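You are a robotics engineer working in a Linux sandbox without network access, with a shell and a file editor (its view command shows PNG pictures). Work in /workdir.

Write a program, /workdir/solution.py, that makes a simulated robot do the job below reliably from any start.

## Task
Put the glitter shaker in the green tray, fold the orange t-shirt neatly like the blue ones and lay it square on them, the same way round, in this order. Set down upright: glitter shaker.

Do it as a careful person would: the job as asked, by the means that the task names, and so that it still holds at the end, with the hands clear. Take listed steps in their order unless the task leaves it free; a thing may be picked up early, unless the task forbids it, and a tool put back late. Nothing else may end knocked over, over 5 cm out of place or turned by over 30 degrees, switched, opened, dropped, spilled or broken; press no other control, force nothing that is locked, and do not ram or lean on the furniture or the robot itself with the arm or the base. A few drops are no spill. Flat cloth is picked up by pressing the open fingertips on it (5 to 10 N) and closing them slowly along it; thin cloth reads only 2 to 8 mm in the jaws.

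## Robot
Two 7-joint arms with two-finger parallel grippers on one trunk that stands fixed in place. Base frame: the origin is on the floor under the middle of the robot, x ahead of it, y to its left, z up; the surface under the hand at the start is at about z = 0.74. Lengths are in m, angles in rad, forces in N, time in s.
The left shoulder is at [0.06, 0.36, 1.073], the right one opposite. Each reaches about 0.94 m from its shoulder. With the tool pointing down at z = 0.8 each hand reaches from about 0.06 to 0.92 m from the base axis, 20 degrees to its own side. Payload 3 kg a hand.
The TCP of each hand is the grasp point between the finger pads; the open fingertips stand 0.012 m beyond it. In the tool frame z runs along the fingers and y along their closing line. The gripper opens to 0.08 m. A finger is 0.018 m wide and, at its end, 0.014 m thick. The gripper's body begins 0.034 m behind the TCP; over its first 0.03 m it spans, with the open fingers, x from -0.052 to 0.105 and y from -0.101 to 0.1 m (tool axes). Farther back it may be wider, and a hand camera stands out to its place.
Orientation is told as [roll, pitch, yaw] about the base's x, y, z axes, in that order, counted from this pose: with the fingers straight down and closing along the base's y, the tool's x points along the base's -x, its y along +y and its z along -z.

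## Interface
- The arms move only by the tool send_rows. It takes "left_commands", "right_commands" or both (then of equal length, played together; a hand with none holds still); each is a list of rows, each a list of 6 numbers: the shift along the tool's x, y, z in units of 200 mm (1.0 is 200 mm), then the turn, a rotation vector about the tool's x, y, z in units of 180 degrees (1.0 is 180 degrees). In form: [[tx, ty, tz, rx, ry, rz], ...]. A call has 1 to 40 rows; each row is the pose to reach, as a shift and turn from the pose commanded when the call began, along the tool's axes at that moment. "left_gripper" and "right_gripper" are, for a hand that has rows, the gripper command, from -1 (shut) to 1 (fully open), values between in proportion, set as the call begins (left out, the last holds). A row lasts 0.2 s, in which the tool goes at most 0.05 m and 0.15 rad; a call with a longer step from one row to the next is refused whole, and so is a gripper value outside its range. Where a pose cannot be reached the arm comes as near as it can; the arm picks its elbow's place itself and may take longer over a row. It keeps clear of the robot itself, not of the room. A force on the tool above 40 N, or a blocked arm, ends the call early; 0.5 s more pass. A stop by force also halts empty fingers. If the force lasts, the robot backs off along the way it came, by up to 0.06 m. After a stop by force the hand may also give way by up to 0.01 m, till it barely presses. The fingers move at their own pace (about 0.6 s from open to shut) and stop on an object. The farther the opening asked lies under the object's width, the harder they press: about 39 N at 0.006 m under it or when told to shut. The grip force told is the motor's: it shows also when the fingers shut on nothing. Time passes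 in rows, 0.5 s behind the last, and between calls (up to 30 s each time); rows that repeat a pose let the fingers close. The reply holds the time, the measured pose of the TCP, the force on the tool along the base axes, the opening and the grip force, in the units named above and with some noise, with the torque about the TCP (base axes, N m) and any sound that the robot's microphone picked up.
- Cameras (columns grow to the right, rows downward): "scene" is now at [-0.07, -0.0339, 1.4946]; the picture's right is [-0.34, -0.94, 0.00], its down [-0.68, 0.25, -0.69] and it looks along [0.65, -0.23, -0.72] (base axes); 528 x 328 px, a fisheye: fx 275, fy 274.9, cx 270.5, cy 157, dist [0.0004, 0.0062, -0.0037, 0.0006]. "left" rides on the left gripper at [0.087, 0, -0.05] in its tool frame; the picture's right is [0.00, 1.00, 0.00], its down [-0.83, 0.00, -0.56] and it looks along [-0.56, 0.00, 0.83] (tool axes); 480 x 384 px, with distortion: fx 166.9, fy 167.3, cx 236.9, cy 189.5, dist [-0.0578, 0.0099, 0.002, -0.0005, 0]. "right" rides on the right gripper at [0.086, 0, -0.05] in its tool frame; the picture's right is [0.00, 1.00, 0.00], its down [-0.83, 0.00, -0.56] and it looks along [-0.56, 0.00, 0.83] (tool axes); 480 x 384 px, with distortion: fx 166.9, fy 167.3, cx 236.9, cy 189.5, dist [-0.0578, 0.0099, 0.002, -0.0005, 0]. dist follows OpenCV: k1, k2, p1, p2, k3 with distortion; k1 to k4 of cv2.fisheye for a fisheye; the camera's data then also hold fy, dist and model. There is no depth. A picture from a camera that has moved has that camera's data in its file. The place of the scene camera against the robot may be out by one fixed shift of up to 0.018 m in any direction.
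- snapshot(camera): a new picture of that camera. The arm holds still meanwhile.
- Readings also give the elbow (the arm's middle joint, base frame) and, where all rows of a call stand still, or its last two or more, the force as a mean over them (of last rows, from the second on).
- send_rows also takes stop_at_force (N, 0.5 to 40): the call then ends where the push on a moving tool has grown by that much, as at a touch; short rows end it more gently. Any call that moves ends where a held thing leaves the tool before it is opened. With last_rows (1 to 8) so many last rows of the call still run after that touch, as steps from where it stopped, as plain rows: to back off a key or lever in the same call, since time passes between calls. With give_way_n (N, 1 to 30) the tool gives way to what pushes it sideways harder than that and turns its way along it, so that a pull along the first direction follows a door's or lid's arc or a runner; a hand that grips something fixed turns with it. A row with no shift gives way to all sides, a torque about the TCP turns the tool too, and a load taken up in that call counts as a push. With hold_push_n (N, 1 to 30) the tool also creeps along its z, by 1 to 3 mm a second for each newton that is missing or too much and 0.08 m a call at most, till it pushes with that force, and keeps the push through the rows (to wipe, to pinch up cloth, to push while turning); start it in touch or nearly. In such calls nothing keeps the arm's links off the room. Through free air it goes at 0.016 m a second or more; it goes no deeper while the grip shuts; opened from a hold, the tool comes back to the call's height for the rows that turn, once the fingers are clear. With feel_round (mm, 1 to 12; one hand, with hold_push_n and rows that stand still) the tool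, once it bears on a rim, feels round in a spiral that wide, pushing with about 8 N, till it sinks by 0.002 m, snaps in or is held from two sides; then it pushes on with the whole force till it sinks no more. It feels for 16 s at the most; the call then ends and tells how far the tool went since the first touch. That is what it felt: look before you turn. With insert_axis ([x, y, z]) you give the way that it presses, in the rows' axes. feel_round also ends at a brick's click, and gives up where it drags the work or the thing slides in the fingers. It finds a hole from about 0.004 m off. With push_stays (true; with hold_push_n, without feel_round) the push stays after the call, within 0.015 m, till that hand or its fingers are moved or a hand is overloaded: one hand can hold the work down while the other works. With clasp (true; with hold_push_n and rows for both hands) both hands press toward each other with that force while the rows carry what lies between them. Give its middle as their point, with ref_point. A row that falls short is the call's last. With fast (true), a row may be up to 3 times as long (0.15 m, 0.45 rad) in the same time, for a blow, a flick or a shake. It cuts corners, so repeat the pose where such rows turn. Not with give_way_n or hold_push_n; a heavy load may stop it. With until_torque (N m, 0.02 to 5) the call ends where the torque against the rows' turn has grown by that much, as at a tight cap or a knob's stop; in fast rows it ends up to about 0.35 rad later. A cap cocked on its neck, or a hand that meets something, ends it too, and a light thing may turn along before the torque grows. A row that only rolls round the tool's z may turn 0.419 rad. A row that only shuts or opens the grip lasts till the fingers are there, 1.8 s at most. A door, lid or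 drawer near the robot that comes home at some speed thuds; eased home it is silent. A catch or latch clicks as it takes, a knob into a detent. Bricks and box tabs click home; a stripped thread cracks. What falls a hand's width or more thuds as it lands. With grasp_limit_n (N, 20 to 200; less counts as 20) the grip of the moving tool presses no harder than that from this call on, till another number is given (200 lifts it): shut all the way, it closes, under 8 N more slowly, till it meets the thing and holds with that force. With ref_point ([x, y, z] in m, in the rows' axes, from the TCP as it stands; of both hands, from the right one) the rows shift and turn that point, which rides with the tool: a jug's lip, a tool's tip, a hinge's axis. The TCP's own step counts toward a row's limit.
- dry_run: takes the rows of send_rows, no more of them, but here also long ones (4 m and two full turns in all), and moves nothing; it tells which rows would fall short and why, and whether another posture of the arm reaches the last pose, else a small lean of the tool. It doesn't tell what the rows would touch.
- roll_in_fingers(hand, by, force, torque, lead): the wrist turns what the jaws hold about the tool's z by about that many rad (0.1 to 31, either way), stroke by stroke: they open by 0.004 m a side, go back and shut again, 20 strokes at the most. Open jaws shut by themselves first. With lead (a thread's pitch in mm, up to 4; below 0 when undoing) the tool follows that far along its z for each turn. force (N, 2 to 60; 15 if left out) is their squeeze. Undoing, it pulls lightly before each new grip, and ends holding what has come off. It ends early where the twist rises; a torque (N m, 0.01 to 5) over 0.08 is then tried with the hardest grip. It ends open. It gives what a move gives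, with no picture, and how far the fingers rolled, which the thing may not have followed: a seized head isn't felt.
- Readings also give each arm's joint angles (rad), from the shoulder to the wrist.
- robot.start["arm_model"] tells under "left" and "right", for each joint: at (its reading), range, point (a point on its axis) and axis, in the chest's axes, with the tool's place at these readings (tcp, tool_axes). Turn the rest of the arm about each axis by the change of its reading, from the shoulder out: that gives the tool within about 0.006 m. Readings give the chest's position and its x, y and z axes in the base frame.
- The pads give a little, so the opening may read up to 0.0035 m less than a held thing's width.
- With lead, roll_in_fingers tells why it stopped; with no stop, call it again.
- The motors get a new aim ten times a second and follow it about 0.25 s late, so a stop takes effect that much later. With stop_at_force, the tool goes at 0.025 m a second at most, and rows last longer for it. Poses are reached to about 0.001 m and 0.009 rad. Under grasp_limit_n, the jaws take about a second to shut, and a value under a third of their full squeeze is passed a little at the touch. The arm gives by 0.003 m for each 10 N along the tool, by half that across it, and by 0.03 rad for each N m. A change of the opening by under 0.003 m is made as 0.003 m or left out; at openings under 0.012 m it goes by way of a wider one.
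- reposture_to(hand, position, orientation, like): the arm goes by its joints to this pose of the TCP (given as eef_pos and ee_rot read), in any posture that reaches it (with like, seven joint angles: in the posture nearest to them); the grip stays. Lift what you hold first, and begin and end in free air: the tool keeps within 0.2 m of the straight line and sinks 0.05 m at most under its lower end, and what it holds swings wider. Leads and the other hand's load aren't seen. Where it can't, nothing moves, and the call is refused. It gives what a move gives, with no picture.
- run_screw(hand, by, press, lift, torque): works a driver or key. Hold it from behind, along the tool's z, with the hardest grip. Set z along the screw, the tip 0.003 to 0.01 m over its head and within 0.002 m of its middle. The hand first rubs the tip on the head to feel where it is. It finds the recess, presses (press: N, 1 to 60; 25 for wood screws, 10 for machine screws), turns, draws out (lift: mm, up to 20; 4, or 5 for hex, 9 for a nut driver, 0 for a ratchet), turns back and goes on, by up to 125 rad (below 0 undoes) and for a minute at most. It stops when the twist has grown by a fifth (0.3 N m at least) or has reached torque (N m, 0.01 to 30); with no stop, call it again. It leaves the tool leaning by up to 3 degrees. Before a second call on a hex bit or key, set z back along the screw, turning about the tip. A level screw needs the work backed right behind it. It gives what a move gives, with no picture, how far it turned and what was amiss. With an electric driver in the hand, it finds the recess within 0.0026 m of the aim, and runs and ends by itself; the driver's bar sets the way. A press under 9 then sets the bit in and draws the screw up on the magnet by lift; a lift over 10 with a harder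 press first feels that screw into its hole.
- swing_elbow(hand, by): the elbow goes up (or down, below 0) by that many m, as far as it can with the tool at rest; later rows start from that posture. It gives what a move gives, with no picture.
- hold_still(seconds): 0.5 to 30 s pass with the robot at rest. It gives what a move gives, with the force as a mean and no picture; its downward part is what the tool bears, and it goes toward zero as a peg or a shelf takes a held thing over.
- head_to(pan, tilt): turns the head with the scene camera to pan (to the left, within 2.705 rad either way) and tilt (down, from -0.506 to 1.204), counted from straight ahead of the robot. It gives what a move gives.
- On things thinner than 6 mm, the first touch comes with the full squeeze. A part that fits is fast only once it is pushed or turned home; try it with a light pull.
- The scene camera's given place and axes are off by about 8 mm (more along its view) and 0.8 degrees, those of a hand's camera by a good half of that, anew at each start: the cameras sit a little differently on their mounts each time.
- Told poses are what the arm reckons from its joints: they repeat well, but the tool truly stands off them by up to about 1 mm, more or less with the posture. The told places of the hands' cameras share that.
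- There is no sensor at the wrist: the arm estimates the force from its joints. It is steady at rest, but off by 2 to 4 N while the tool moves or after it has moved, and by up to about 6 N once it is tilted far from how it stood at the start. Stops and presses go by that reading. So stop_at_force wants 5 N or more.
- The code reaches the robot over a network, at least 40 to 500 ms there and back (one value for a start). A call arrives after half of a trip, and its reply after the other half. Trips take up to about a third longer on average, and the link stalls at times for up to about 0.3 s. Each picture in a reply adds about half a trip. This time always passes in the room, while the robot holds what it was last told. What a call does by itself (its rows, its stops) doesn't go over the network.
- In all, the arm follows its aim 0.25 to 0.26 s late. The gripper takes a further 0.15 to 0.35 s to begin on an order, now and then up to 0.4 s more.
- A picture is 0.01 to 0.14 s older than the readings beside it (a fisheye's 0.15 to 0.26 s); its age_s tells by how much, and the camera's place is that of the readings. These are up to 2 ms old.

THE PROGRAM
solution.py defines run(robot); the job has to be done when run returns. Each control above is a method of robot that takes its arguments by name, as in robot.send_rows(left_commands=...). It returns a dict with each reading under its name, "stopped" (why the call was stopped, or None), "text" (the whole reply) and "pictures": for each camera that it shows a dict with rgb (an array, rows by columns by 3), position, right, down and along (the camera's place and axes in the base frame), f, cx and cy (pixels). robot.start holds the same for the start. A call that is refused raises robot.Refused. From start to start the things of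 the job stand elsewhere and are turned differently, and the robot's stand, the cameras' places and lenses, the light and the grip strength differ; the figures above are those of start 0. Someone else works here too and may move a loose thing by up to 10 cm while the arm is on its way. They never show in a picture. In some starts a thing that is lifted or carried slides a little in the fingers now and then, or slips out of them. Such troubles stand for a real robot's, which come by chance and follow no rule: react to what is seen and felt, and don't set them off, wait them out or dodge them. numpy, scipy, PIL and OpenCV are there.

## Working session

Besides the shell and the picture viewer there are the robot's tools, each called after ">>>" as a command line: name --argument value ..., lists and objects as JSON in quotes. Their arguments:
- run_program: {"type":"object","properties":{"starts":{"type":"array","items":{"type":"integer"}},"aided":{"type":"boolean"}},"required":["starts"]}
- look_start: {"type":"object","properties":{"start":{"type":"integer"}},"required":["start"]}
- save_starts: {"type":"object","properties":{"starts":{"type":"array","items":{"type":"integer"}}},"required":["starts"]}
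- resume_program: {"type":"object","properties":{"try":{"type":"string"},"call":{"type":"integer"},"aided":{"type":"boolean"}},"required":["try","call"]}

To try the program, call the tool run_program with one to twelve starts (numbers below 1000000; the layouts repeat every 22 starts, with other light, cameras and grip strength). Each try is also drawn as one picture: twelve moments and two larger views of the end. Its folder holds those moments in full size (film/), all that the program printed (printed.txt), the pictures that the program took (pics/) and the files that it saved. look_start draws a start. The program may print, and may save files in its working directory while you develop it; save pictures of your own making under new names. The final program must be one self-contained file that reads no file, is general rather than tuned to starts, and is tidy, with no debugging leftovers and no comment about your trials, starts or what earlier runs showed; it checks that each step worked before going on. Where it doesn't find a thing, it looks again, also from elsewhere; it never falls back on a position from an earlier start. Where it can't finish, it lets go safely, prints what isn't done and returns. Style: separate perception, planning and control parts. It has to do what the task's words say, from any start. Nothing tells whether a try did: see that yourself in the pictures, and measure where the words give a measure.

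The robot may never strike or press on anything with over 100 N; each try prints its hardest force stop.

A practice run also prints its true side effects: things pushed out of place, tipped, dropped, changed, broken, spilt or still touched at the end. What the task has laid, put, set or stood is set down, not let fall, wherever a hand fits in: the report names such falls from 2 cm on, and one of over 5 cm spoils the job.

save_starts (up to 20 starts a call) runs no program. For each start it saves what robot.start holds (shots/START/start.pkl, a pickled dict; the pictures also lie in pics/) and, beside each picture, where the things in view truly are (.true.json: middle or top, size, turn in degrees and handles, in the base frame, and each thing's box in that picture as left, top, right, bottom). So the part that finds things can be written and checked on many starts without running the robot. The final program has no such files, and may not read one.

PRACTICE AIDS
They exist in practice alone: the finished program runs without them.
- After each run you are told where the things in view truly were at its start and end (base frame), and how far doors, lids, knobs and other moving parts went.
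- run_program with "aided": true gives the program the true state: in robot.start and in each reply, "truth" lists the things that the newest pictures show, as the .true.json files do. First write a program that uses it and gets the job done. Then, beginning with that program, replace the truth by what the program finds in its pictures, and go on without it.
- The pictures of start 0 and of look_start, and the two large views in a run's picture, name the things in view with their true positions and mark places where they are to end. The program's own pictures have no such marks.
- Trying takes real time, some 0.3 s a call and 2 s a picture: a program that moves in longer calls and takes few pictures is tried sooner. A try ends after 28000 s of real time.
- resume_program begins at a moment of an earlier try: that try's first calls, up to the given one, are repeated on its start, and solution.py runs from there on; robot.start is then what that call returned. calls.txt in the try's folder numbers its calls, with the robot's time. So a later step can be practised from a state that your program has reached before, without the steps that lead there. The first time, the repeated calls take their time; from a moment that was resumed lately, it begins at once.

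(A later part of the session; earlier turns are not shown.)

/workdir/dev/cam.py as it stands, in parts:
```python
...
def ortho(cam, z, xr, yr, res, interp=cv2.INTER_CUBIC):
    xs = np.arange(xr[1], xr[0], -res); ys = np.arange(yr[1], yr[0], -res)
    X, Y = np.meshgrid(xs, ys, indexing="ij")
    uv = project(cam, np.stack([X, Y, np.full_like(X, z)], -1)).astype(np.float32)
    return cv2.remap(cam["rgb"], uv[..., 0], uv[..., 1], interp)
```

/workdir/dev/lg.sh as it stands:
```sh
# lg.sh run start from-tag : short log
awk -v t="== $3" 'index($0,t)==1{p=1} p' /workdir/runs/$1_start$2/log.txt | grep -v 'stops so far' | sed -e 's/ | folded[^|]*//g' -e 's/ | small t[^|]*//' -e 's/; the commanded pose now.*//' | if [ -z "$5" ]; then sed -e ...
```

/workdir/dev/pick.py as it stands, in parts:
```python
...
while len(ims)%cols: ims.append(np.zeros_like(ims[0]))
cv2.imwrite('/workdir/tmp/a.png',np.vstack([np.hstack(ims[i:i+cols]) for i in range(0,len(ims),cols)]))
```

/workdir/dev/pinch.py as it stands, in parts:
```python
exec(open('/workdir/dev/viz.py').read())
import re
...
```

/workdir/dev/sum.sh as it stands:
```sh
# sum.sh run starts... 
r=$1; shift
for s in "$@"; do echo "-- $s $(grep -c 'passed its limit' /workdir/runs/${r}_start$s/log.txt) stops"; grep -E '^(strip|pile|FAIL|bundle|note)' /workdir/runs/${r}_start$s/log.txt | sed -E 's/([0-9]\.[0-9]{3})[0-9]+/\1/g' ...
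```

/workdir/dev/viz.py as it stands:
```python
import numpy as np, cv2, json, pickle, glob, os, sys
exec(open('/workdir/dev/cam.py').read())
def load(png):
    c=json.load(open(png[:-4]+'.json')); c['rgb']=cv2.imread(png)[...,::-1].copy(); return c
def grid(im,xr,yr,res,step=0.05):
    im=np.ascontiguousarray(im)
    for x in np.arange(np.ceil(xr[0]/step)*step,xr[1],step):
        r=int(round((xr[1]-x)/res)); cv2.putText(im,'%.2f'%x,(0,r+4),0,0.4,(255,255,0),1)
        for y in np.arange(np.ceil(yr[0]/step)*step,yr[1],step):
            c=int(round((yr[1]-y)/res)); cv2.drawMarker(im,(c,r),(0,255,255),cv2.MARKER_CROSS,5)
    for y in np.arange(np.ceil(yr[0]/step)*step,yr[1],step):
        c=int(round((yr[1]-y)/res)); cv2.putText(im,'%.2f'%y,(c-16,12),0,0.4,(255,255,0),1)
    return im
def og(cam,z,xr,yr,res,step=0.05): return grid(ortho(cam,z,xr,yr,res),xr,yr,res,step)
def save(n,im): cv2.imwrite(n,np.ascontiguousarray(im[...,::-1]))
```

>>> run_program --starts '[0,2,3,4,5,9,10,13,19,21]' --aided true

```text
start 0: the program ran to its end; ended at 122 s after 65 calls; force stops 1, the hardest at 40 N; side effects: none; picture: runs/050_start0/film.png
truly, at the start (base frame, m): glitter shaker middle [0.706, -0.282, 0.766], turned 119.0 degrees; green tray top [0.74, 0.353, 0.744], turned -93.0 degrees; orange t-shirt middle [0.704, 0.06, 0.75], its own corners (two of the hem, then the upper outer ends) [[0.644, 0.157, 0.767], [0.622, 0.117, 0.742], [0.71, 0.245, 0.758], [0.664, -0.209, 0.741]], the middle of its top edge [0.67, -0.019, 0.772], 42% lying open; small tray middle [0.74, 0.353, 0.752], turned -93.0 degrees
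truly, at the end (base frame, m): glitter shaker middle [0.739, 0.352, 0.77], turned 166.0 degrees; green tray top [0.74, 0.353, 0.744], turned -93.0 degrees; orange t-shirt middle [0.666, 0.045, 0.747], its own corners (two of the hem, then the upper outer ends) [[0.801, -0.197, 0.742], [0.607, -0.208, 0.756], [0.686, 0.142, 0.783], [0.886, 0.182, 0.743]], the middle of its top edge [0.652, 0.119, 0.746], 62% lying open; folded blue t-shirt middle [0.719, -0.49, 0.771], turned -92.0 degrees; folded blue t-shirt middle [0.728, -0.501, 0.75], turned -95.0 degrees
FAIL e Trouble('a move ended early: stopped in row 13 (left hand): the force on the tool passed its limit at 40 N (the readings are from after the stop) (hand o

start 2: the program ran to its end; ended at 114 s after 58 calls; force stops 1, the hardest at 40 N; side effects: none; picture: runs/050_start2/film.png
truly, at the start (base frame, m): glitter shaker middle [0.601, -0.095, 0.766], turned 126.0 degrees; green tray top [0.816, 0.404, 0.744], turned -93.0 degrees; orange t-shirt middle [0.703, 0.163, 0.75], its own corners (two of the hem, then the upper outer ends) [[0.64, 0.257, 0.767], [0.619, 0.216, 0.742], [0.704, 0.347, 0.758], [0.672, -0.108, 0.741]], the middle of its top edge [0.672, 0.083, 0.772], 42% lying open; folded blue t-shirt middle [0.715, -0.383, 0.771], turned -82.0 degrees; small tray middle [0.816, 0.404, 0.752], turned -93.0 degrees; folded blue t-shirt middle [0.728, -0.383, 0.75], turned -84.0 degrees
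truly, at the end (base frame, m): glitter shaker middle [0.807, 0.403, 0.77], turned 126.0 degrees; green tray top [0.816, 0.404, 0.744], turned -93.0 degrees; orange t-shirt middle [0.668, 0.038, 0.748], its own corners (two of the hem, then the upper outer ends) [[0.788, -0.212, 0.742], [0.59, -0.203, 0.762], [0.685, 0.15, 0.783], [0.888, 0.164, 0.744]], the middle of its top edge [0.661, 0.123, 0.746], 61% lying open; folded blue t-shirt middle [0.715, -0.383, 0.771], turned -82.0 degrees; folded blue t-shirt middle [0.728, -0.383, 0.75], turned -84.0 degrees; glue bottle middle [1.01, -0.55, 0.827], turned -75.0 degrees
FAIL e Trouble('a move ended early: stopped in row 12 (right hand): the force on the tool passed its limit at 40 N (the readings are from after the stop); the c

start 3: the program ran to its end; ended at 283 s after 138 calls; force stops 1, the hardest at 40 N; side effects: none; picture: runs/050_start3/film.png
truly, at the start (base frame, m): glitter shaker middle [0.651, -0.239, 0.766], turned -115.0 degrees; green tray top [0.706, 0.353, 0.744], turned -100.0 degrees; orange t-shirt middle [0.744, 0.058, 0.75], its own corners (two of the hem, then the upper outer ends) [[0.685, 0.155, 0.767], [0.662, 0.115, 0.742], [0.752, 0.243, 0.758], [0.703, -0.211, 0.741]], the middle of its top edge [0.71, -0.021, 0.772], 42% lying open; small tray middle [0.706, 0.353, 0.752], turned -100.0 degrees; folded blue t-shirt middle [0.81, -0.46, 0.771], turned -93.0 degrees
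truly, at the end (base frame, m): glitter shaker middle [0.703, 0.352, 0.77], turned -128.0 degrees; green tray top [0.706, 0.353, 0.744], turned -100.0 degrees; orange t-shirt middle [0.794, -0.484, 0.792], its own corners (two of the hem, then the upper outer ends) [[0.886, -0.449, 0.79], [0.853, -0.594, 0.788], [0.856, -0.5, 0.786], [0.872, -0.47, 0.789]], the middle of its top edge [0.921, -0.516, 0.778], 31% lying open; folded blue t-shirt middle [0.805, -0.467, 0.771], turned -102.0 degrees; folded blue t-shirt middle [0.825, -0.477, 0.75], turned -103.0 degrees; small tray middle [0.706, 0.353, 0.752], turned -100.0 degrees; glue bottle middle [1.01, -0.65, 0.827], turned -75.0 degrees
DONE

start 4: the program ran to its end; ended at 270 s after 126 calls; force stops 0; side effects: none; picture: runs/050_start4/film.png
truly, at the start (base frame, m): glitter shaker middle [0.614, -0.151, 0.766], turned -164.0 degrees; green tray top [0.773, 0.347, 0.744], turned -77.0 degrees; orange t-shirt middle [0.79, 0.103, 0.75], its own corners (two of the hem, then the upper outer ends) [[0.739, 0.204, 0.767], [0.713, 0.166, 0.742], [0.813, 0.286, 0.758], [0.728, -0.162, 0.741]], the middle of its top edge [0.75, 0.027, 0.772], 42% lying open; folded blue t-shirt middle [0.77, -0.452, 0.771], turned -61.0 degrees; small tray middle [0.773, 0.347, 0.752], turned -77.0 degrees; folded blue t-shirt middle [0.782, -0.453, 0.75], turned -64.0 degrees
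truly, at the end (base frame, m): glitter shaker middle [0.77, 0.345, 0.77], turned -165.0 degrees; green tray top [0.773, 0.347, 0.744], turned -77.0 degrees; orange t-shirt middle [0.759, -0.441, 0.795], its own corners (two of the hem, then the upper outer ends) [[0.816, -0.373, 0.783], [0.856, -0.486, 0.785], [0.812, -0.377, 0.805], [0.799, -0.35, 0.786]], the middle of its top edge [0.87, -0.378, 0.773], 29% lying open; folded blue t-shirt middle [0.764, -0.449, 0.771], turned -65.0 degrees; folded blue t-shirt middle [0.775, -0.448, 0.75], turned -68.0 degrees; small tray middle [0.773, 0.347, 0.752], turned -77.0 degrees; glue bottle middle [1.01, -0.6, 0.827], turned -75.0 degrees
DONE

start 5: the program ran to its end; ended at 287 s after 126 calls; force stops 0; side effects: none; picture: runs/050_start5/film.png
truly, at the start (base frame, m): glitter shaker middle [0.62, -0.21, 0.766], turned -159.0 degrees; green tray top [0.716, 0.352, 0.744], turned -115.0 degrees; orange t-shirt middle [0.713, 0.041, 0.75], its own corners (two of the hem, then the upper outer ends) [[0.647, 0.133, 0.767], [0.627, 0.091, 0.742], [0.706, 0.226, 0.758], [0.694, -0.231, 0.741]], the middle of its top edge [0.686, -0.04, 0.772], 42% lying open; small tray middle [0.716, 0.352, 0.752], turned -115.0 degrees; folded blue t-shirt middle [0.832, -0.44, 0.771], turned -86.0 degrees; folded blue t-shirt middle [0.844, -0.445, 0.75], turned -89.0 degrees
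truly, at the end (base frame, m): glitter shaker middle [0.715, 0.353, 0.77], turned -143.0 degrees; green tray top [0.716, 0.352, 0.744], turned -115.0 degrees; orange t-shirt middle [0.827, -0.433, 0.796], its own corners (two of the hem, then the upper outer ends) [[0.91, -0.386, 0.786], [0.902, -0.518, 0.789], [0.907, -0.431, 0.787], [0.899, -0.403, 0.795]], the middle of its top edge [0.95, -0.446, 0.772], 30% lying open; folded blue t-shirt middle [0.823, -0.436, 0.771], turned -96.0 degrees; folded blue t-shirt middle [0.831, -0.441, 0.75], turned -96.0 degrees; small tray middle [0.716, 0.352, 0.752], turned -115.0 degrees; glue bottle middle [1.06, -0.65, 0.827], turned -75.0 degrees
DONE

start 9: the program ran to its end; ended at 262 s after 128 calls; force stops 0; side effects: none; picture: runs/050_start9/film.png
truly, at the start (base frame, m): glitter shaker middle [0.795, -0.336, 0.766], turned 140.0 degrees; green tray top [0.691, 0.269, 0.744], turned -60.0 degrees; orange t-shirt middle [0.772, -0.007, 0.75], its own corners (two of the hem, then the upper outer ends) [[0.705, 0.084, 0.767], [0.686, 0.043, 0.742], [0.764, 0.178, 0.758], [0.754, -0.279, 0.741]], the middle of its top edge [0.745, -0.088, 0.772], 42% lying open; small tray middle [0.691, 0.269, 0.752], turned -60.0 degrees; folded blue t-shirt middle [0.768, -0.55, 0.771], turned -63.0 degrees
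truly, at the end (base frame, m): glitter shaker middle [0.688, 0.272, 0.77], turned 169.0 degrees; green tray top [0.692, 0.269, 0.744], turned -60.0 degrees; orange t-shirt middle [0.769, -0.553, 0.793], its own corners (two of the hem, then the upper outer ends) [[0.833, -0.472, 0.786], [0.874, -0.593, 0.786], [0.856, -0.517, 0.782], [0.816, -0.473, 0.794]], the middle of its top edge [0.885, -0.502, 0.776], 29% lying open; folded blue t-shirt middle [0.767, -0.541, 0.771], turned -70.0 degrees; folded blue t-shirt middle [0.778, -0.54, 0.75], turned -71.0 degrees; small tray middle [0.692, 0.269, 0.752], turned -60.0 degrees; glue bottle middle [1.06, -0.7, 0.827], turned -75.0 degrees
DONE

start 10: the program ran to its end; ended at 126 s after 70 calls; force stops 1, the hardest at 40 N; side effects: none; picture: runs/050_start10/film.png
truly, at the start (base frame, m): glitter shaker middle [0.734, -0.351, 0.766], turned 2.0 degrees; green tray top [0.616, 0.283, 0.744], turned -90.0 degrees; orange t-shirt middle [0.725, -0.001, 0.75], its own corners (two of the hem, then the upper outer ends) [[0.665, 0.096, 0.767], [0.643, 0.056, 0.742], [0.732, 0.184, 0.758], [0.685, -0.27, 0.741]], the middle of its top edge [0.691, -0.08, 0.772], 42% lying open; small tray middle [0.616, 0.283, 0.752], turned -90.0 degrees
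truly, at the end (base frame, m): glitter shaker middle [0.612, 0.283, 0.77], turned 15.0 degrees; green tray top [0.616, 0.283, 0.744], turned -90.0 degrees; orange t-shirt middle [0.668, -0.013, 0.747], its own corners (two of the hem, then the upper outer ends) [[0.797, -0.257, 0.742], [0.604, -0.268, 0.756], [0.721, 0.083, 0.753], [0.884, 0.124, 0.744]], the middle of its top edge [0.66, 0.075, 0.745], 63% lying open; folded blue t-shirt middle [0.804, -0.514, 0.771], turned -88.0 degrees; folded blue t-shirt middle [0.813, -0.52, 0.75], turned -90.0 degrees
FAIL e Trouble('a move ended early: stopped in row 2 (left hand): the force on the tool passed its limit at 40 N (the readings are from after the stop); the com

start 13: the program ran to its end; ended at 126 s after 67 calls; force stops 1, the hardest at 40 N; side effects: none; picture: runs/050_start13/film.png
truly, at the start (base frame, m): glitter shaker middle [0.63, -0.32, 0.766], turned 38.0 degrees; green tray top [0.758, 0.342, 0.744], turned -78.0 degrees; orange t-shirt middle [0.726, 0.051, 0.75], its own corners (two of the hem, then the upper outer ends) [[0.66, 0.143, 0.767], [0.64, 0.102, 0.742], [0.72, 0.236, 0.758], [0.704, -0.221, 0.741]], the middle of its top edge [0.698, -0.03, 0.772], 42% lying open; small tray middle [0.758, 0.342, 0.752], turned -78.0 degrees; folded blue t-shirt middle [0.748, -0.5, 0.771], turned -102.0 degrees; folded blue t-shirt middle [0.756, -0.514, 0.75], turned -105.0 degrees
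truly, at the end (base frame, m): glitter shaker middle [0.75, 0.342, 0.77], turned 37.0 degrees; green tray top [0.758, 0.342, 0.744], turned -78.0 degrees; orange t-shirt middle [0.667, 0.029, 0.748], its own corners (two of the hem, then the upper outer ends) [[0.792, -0.22, 0.742], [0.605, -0.214, 0.764], [0.687, 0.141, 0.781], [0.885, 0.156, 0.743]], the middle of its top edge [0.663, 0.116, 0.746], 62% lying open; folded blue t-shirt middle [0.748, -0.5, 0.771], turned -102.0 degrees; folded blue t-shirt middle [0.756, -0.514, 0.75], turned -105.0 degrees
FAIL e Trouble('a move ended early: stopped in row 12 (right hand): the force on the tool passed its limit at 40 N (the readings are from after the stop); the c

start 19: the program ran to its end; ended at 259 s after 126 calls; force stops 0; side effects: none; picture: runs/050_start19/film.png
truly, at the start (base frame, m): glitter shaker middle [0.66, -0.283, 0.766], turned 158.0 degrees; green tray top [0.773, 0.348, 0.744], turned -77.0 degrees; orange t-shirt middle [0.781, 0.059, 0.75], its own corners (two of the hem, then the upper outer ends) [[0.717, 0.152, 0.767], [0.696, 0.111, 0.742], [0.779, 0.243, 0.758], [0.755, -0.212, 0.741]], the middle of its top edge [0.752, -0.022, 0.772], 42% lying open; small tray middle [0.773, 0.348, 0.752], turned -77.0 degrees; folded blue t-shirt middle [0.737, -0.477, 0.771], turned -113.0 degrees; folded blue t-shirt middle [0.743, -0.485, 0.75], turned -115.0 degrees
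truly, at the end (base frame, m): glitter shaker middle [0.768, 0.348, 0.77], turned 158.0 degrees; green tray top [0.773, 0.348, 0.744], turned -77.0 degrees; orange t-shirt middle [0.736, -0.485, 0.796], its own corners (two of the hem, then the upper outer ends) [[0.821, -0.477, 0.787], [0.783, -0.57, 0.793], [0.753, -0.565, 0.789], [0.804, -0.489, 0.791]], the middle of its top edge [0.853, -0.528, 0.772], 28% lying open; folded blue t-shirt middle [0.735, -0.482, 0.771], turned -110.0 degrees; folded blue t-shirt middle [0.741, -0.488, 0.75], turned -112.0 degrees; small tray middle [0.773, 0.348, 0.752], turned -77.0 degrees; glue bottle middle [1.01, -0.65, 0.827], turned -75.0 degrees
DONE

start 21: the program ran to its end; ended at 289 s after 146 calls; force stops 0; side effects: none; picture: runs/050_start21/film.png
truly, at the start (base frame, m): glitter shaker middle [0.656, -0.312, 0.766], turned -108.0 degrees; green tray top [0.818, 0.237, 0.744], turned -81.0 degrees; orange t-shirt middle [0.74, -0.038, 0.75], its own corners (two of the hem, then the upper outer ends) [[0.675, 0.055, 0.767], [0.655, 0.014, 0.742], [0.737, 0.146, 0.758], [0.715, -0.309, 0.741]], the middle of its top edge [0.711, -0.119, 0.772], 42% lying open; small tray middle [0.818, 0.237, 0.752], turned -81.0 degrees; folded blue t-shirt middle [0.786, -0.478, 0.771], turned -91.0 degrees; folded blue t-shirt middle [0.796, -0.488, 0.75], turned -94.0 degrees
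truly, at the end (base frame, m): glitter shaker middle [0.812, 0.241, 0.77], turned -137.0 degrees; green tray top [0.818, 0.237, 0.744], turned -81.0 degrees; orange t-shirt middle [0.777, -0.481, 0.795], its own corners (two of the hem, then the upper outer ends) [[0.864, -0.463, 0.788], [0.847, -0.572, 0.787], [0.866, -0.497, 0.784], [0.855, -0.462, 0.793]], the middle of its top edge [0.899, -0.492, 0.777], 29% lying open; folded blue t-shirt middle [0.778, -0.471, 0.771], turned -99.0 degrees; folded blue t-shirt middle [0.79, -0.488, 0.75], turned -101.0 degrees; small tray middle [0.818, 0.237, 0.752], turned -81.0 degrees; glue bottle middle [1.01, -0.75, 0.827], turned -75.0 degrees
DONE
```

```bash
cd /workdir; bash dev/sum.sh 050 3 4 5 9 19 21; for s in 0 2 10 13; do W=140 bash dev/lg.sh 050 $s e 9 | grep -vE 'Trace|File|FAIL|getattr|~~'| tail -4; done;  python3 dev/multi.py 050 all e0l 0.746 0.48 0.98 -0.35 0.35 0.0025 5 && echo ok
```

```text
-- 3 1 stops
strip [0.638 0.255] -90.297 0.181
strip [0.589  0.177] -42.330 0.183
strip waist [0.645 0.087 ] 1.288 0.203
pile [ 0.804 -0.464] -4 goal [ 0.804 -0.464] -4 is [ 0.776 -0.243] 18 0.936
pile [ 0.804 -0.464] -4 goal [ 0.754 -0.196] 32 is [ 0.745 -0.188] 37 0.838
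bundle [[115, 104], [-114, 99], [-113, -104], [104, -130]] neck [125, -12] top 0.813 home [-61, 281] 44
bundle [[-116, 91], [-119, -112], [98, -141], [114, 93]] neck [124, -24] top 0.814 home [0, -2] -8
-- 4 0 stops
strip [0.640 0.253] -90.933 0.181
strip [0.590 0.234] -42.122 0.178
strip waist [0.645  0.078] 3.821 0.181
pile [ 0.768 -0.452] 29 goal [ 0.668 -0.274 ] 29 is [ 0.663 -0.275] 35 0.821
bundle [[118, 118], [-121, 87], [-111, -91], [119, -94]] neck [126, 19] top 0.816 home [-106, 175] 6
bundle [[119, 116], [-120, 89], [-113, -89], [118, -94]] neck [126, 20] top 0.815 home [-4, 3] -4
-- 5 0 stops
strip [0.656 0.256] -88.799 0.188
strip [0.638 0.142] -40.784 0.189
strip waist [0.645 0.076] 3.554 0.191
pile [ 0.822 -0.435 ] 2 goal [ 0.743 -0.216] 38 is [ 0.745 -0.205] 43 0.831
bundle [[122, 119], [-107, 106], [-112, -83], [110, -118]] neck [126, 9] top 0.82 home [-72, 223] 42
bundle [[-105, 104], [-115, -84], [109, -124], [124, 115]] neck [127, 3] top 0.82 home [0, -1] -8
-- 9 0 stops
strip [0.618 0.170 ] -88.678 0.171
strip [0.634 0.052] -40.384 0.181
strip waist [0.658 0.062] 2.165 0.188
pile [ 0.766 -0.550 ] 27 goal [ 0.647 -0.275 ] 20 is [ 0.644 -0.277] 25 0.830
bundle [[110, 105], [-113, 95], [-118, -92], [107, -125]] neck [125, -4] top 0.816 home [-122, 274] -1
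bundle [[109, 106], [-115, 94], [-118, -93], [107, -124]] neck [124, -4] top 0.816 home [0, 10] -7
-- 19 0 stops
strip [0.633 0.252] -90.912 0.171
strip [0.586 0.224] -40.248 0.173
strip waist [0.645 0.079 ] 2.307 0.169
pile [ 0.736 -0.483] -24 goal [ 0.713 -0.243] 35 is [ 0.708 -0.247] 30 0.852
bundle [[118, 118], [-110, 78], [-112, -84], [133, -85]] neck [125, -4] top 0.817 home [-29, 239] 54
bundle [[-108, 82], [-111, -83], [135, -84], [120, 118]] neck [127, -3] top 0.817 home [-1, 1] 4
-- 21 0 stops
strip [0.618  0.153] -89.119 0.175
strip [0.587 0.157 ] -41.781 0.176
strip waist [0.665  0.049] 1.210 0.186
pile [ 0.784 -0.479] -2 goal [ 0.718  -0.265] 36 is [ 0.736 -0.263] 33 0.878
bundle [[114, 112], [-113, 90], [-111, -91], [107, -122]] neck [122, 6] top 0.82 home [-51, 214] 35
bundle [[-115, 84], [-108, -102], [104, -129], [114, 104]] neck [123, -2] top 0.819 home [-7, 8] -7
  64 PIC e0l
  65 t122 n14 l[0.7682, -0.178, 0.8419] F[-0.6, 2.4, 1.1] w0.0359 r[0.7252, -0.2611, 0.8899] F[-0.4, -0.9, 2.1] w0.0359
  >> left hand out of reach, approached as far as the arm can: row 12 (row 12: the arm would meet the other arm; short by 0.005 m and 0.0 ra
  >> stopped in row 13 (left hand): the force on the tool passed its limit at 40 N (the readings are from after the stop) (hand on the other
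  57 PIC e0l
  58 t114 n13 l[0.7473, -0.1969, 0.843] F[0.0, 0.6, -1.1] w0.036 r[0.7159, -0.2635, 0.8927] F[1.8, -0.9, 0.7] w0.0365
  >> right hand out of reach, approached as far as the arm can: row 12 (row 12: the arm would meet the other arm; short by 0.013 m and 0.0 r
  >> stopped in row 12 (right hand): the force on the tool passed its limit at 40 N (the readings are from after the stop); the commanded po
  >> left hand out of reach, approached as far as the arm can: row 9 (row 9: the arm is stretched; short by 0.004 m and 0.017 rad)
  68 t124 n6 l[0.7556, -0.2427, 0.8762] F[-1.4, 0.7, -0.9] w0.0358 r[0.6825, -0.356, 0.9273] F[0.8, -1.0, 1.1] w0.0358
  >> left hand out of reach, approached as far as the arm can: row 1 (row 1: the arm is stretched; short by 0.009 m and 0.0 rad)
  69 t125 n5 l[0.7571, -0.2386, 0.8626] F[4.7, 5.6, -7.6] w0.0358 r[0.7052, -0.3316, 0.9059] F[-4.9, -7.2, 4.1] w0.0358
  65 t122 n5 l[0.6692, 0.0184, 1.0502] F[0.7, 0.5, 0.9] w0.0303
  66 PIC e0l
  67 t126 n13 l[0.7479, -0.2054, 0.8547] F[0.6, -0.4, 1.1] w0.0363 r[0.7042, -0.2847, 0.9038] F[2.9, 0.8, 0.8] w0.0363
  >> stopped in row 12 (right hand): the force on the tool passed its limit at 40 N (the readings are from after the stop); the commanded po
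ok
```

View /workdir/tmp/b.png

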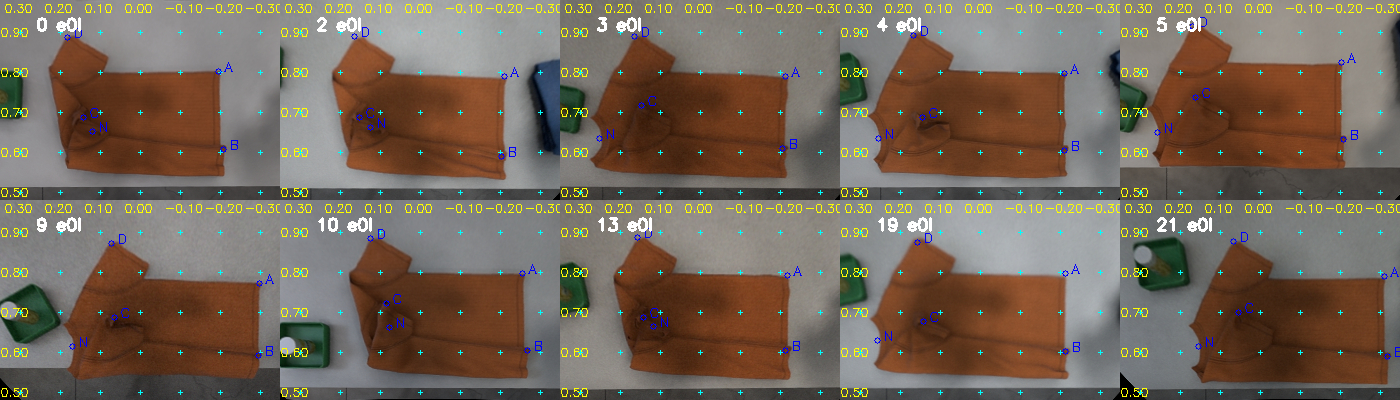

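```bash
cd /workdir; ls runs/050_start{0,2,10,13}/film | tr '\n' ' '; for s in 0 2 10 13; do W=20 bash dev/lg.sh 050 $s d 8 | tr '\n' ' '; echo; done; python3 - <<'E'
import pickle
print([k for k in pickle.load(open('/workdir/runs/044_start0/pics.pkl','rb')) if k[0]=='d'])
E
cat > dev/fin.py <<'E'
exec(open('/workdir/dev/viz.py').read())
ims=[]; run,starts,names=sys.argv[1:4]; cols=int(sys.argv[4]); res=float(sys.argv[5]) if len(sys.argv)>5 else 0.0012
for s in starts.split(','):
  P=pickle.load(open('/workdir/runs/%s_start%s/pics.pkl'%(run,s),'rb'))
  for n in names.split(','):
    N=int(0.33/res)
    if n not in P: ims.append(np.zeros((N,N,3),np.uint8)); continue
    c=P[n]; o,a=c['pile']; big=np.ascontiguousarray(ortho(c,0.79,(o[0]-0.25,o[0]+0.25),(o[1]-0.25,o[1]+0.25),res)); m=big.shape[0]/2
    im=cv2.warpAffine(big,cv2.getRotationMatrix2D((m,m),-np.degrees(a),1),big.shape[:2]); k=int(m-N/2); im=np.clip(im[k:k+N,k:k+N]*1.4,0,255).astype(np.uint8).copy()
    h=N//2; cv2.rectangle(im,(h-int(0.1075/res),h-int(0.122/res)),(h+int(0.1075/res),h+int(0.122/res)),(0,255,255),1)
    cv2.putText(im,s+' '+n,(4,16),0,0.55,(255,255,255),2); ims.append(im)
while len(ims)%cols: ims.append(np.zeros_like(ims[0]))
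save('/workdir/tmp/b.png',np.vstack([np.hstack(ims[i:i+cols]) for i in range(0,len(ims),cols)]))
E
python3 dev/fin.py 050 3,4,5,9,19,21 l0r 3 0.0009 && echo ok
```

```text
runs/050_start0/film: 00_0s.png 01_13s.png 02_18s.png 03_34s.png 04_48s.png 05_59s.png 06_74s.png 07_81s.png 08_93s.png 09_107s.png 10_113s.png 11_122s.png  runs/050_start10/film: 00_0s.png 01_12s.png 02_23s.png 03_29s.png 04_41s.png 05_52s.png 06_64s.png 07_81s.png 08_93s.png 09_99s.png 10_114s.png 11_126s.png  runs/050_start13/film: 00_0s.png 01_14s.png 02_19s.png 03_35s.png 04_50s.png 05_57s.png 06_74s.png 07_81s.png 08_93s.png 09_107s.png 10_116s.png 11_126s.png  runs/050_start2/film: 00_0s.png 01_11s.png 02_19s.png 03_32s.png 04_44s.png 05_49s.png 06_62s.png 07_69s.png 08_81s.png 09_96s.png 10_105s.png 11_114s.png == d call 54 real 27   55 t93 n27 l[0.718   56 t99 n26 l[0.718   57 t102 n15 l[0.80   58 t108 n22 l[0.37   59 t111 n13 l[0.66   60 t112 n1 l[0.660   61 t113 n4 l[0.660 
== d call 47 real 22   48 t81 n27 l[0.721   49 t88 n26 l[0.721   50 t91 n15 l[0.806   51 t96 n22 l[0.376   52 t100 n13 l[0.66   53 t106 n1 l[0.660   54 t107 n4 l[0.660 
== d call 56 real 28   57 t93 n27 l[0.720   58 t99 n26 l[0.720   59 t103 n15 l[0.80   60 t108 n22 l[0.37   61 t111 n13 l[0.66   62 t112 n1 l[0.660   63 t114 n4 l[0.66, 
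== d call 56 real 27   57 t93 n27 l[0.719   58 t99 n26 l[0.719   59 t102 n15 l[0.80   60 t108 n22 l[0.37   61 t111 n13 l[0.65   62 t116 n1 l[0.659   63 t118 n4 l[0.659 
['d0s', 'd1s', 'd2s', 'd3s', 'd4s']
ok
```

View /workdir/tmp/b.png

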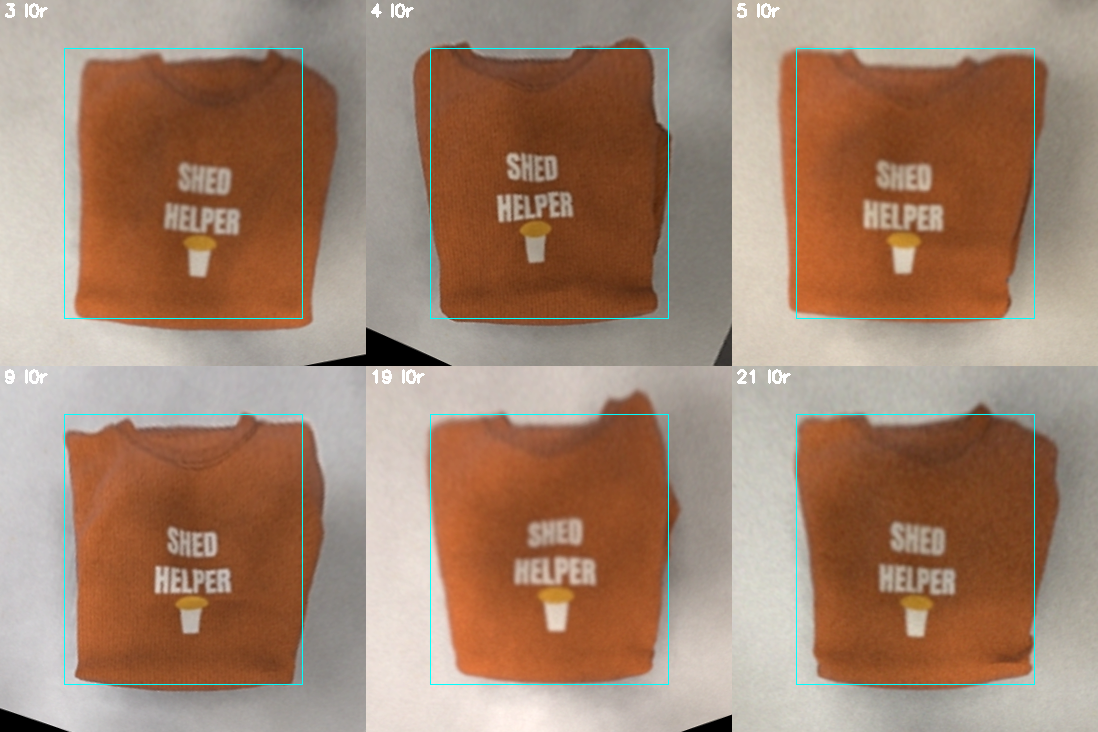

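```bash
cd /workdir; python3 - <<'E'
import pickle
print([k for k in pickle.load(open('/workdir/runs/050_start5/pics.pkl','rb')) if k[0] in 'fgi'])
E
python3 dev/multi.py 050 3,4,5,9,19,21 f0l 0.75 0.50 0.78 -0.33 0.30 0.0015 3 && cp tmp/b.png tmp/c.png; python3 dev/multi.py 050 3,4,5,9,19,21 g4l 0.75 0.54 0.93 -0.10 0.22 0.0015 6; python3 - <<'E'
import cv2,numpy as np
a=cv2.imread('/workdir/tmp/c.png');b=cv2.imread('/workdir/tmp/b.png');w=max(a.shape[1],b.shape[1])
cv2.imwrite('/workdir/tmp/b.png',np.vstack([np.pad(i,((0,0),(0,w-i.shape[1]),(0,0))) for i in (a,b)]))
E
```

```text
['f0l', 'f1l', 'g0s', 'g1s', 'g2s', 'g3s', 'g4l', 'i0s', 'i1s', 'i2s']
```

View /workdir/tmp/b.png

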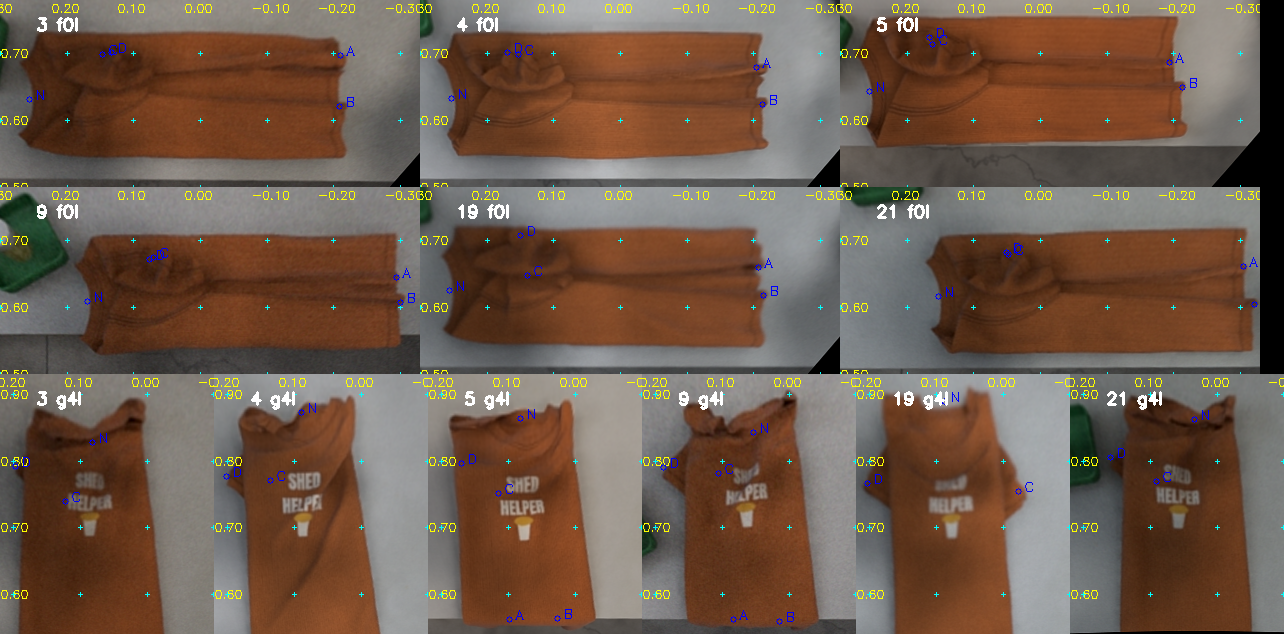

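```bash
cd /workdir; python3 - <<'E'
import cv2,glob,numpy as np,pickle
ims=[]
for s,n in ((0,'08'),(10,'08'),(13,'08'),(10,'09'),(0,'09'),(2,'09')):
    f=glob.glob('/workdir/runs/050_start%d/film/%s_*'%(s,n))[0]; im=cv2.imread(f); h,w=im.shape[:2]; k=w/528
    im=cv2.resize(im[int(20*k):int(260*k),int(115*k):int(415*k)],(375,300),interpolation=cv2.INTER_CUBIC); cv2.putText(im,'%d %s'%(s,f[-8:-4]),(5,18),0,0.6,(0,255,255),2); ims.append(im)
for s,n in ((1,'d0s'),(1,'d1s'),(1,'d2s'),(1,'d3s'),(3,'d1s'),(3,'d3s')):
    im=pickle.load(open('/workdir/runs/044_start%d/pics.pkl'%s,'rb'))[n]['rgb'][20:260,115:415,::-1]; im=cv2.resize(im,(375,300),interpolation=cv2.INTER_CUBIC); cv2.putText(im,'044 %d %s'%(s,n),(5,18),0,0.6,(0,255,255),2); ims.append(im)
cv2.imwrite('/workdir/tmp/a.png',np.vstack([np.hstack(ims[i:i+4]) for i in (0,4,8)]))
E
for s in 3 4 5 9 19 21; do grep -A6 '^== i' runs/050_start$s/log.txt | grep -E 'n2 l' | grep -oE 'w0\.[0-9]+' | tr '\n' ' '; done
```

```text
w0.0051 w0.007 w0.0072 w0.007 w0.0081 w0.0077 w0.0054 w0.007 w0.0065 w0.0044 w0.0062 w0.0051 
```

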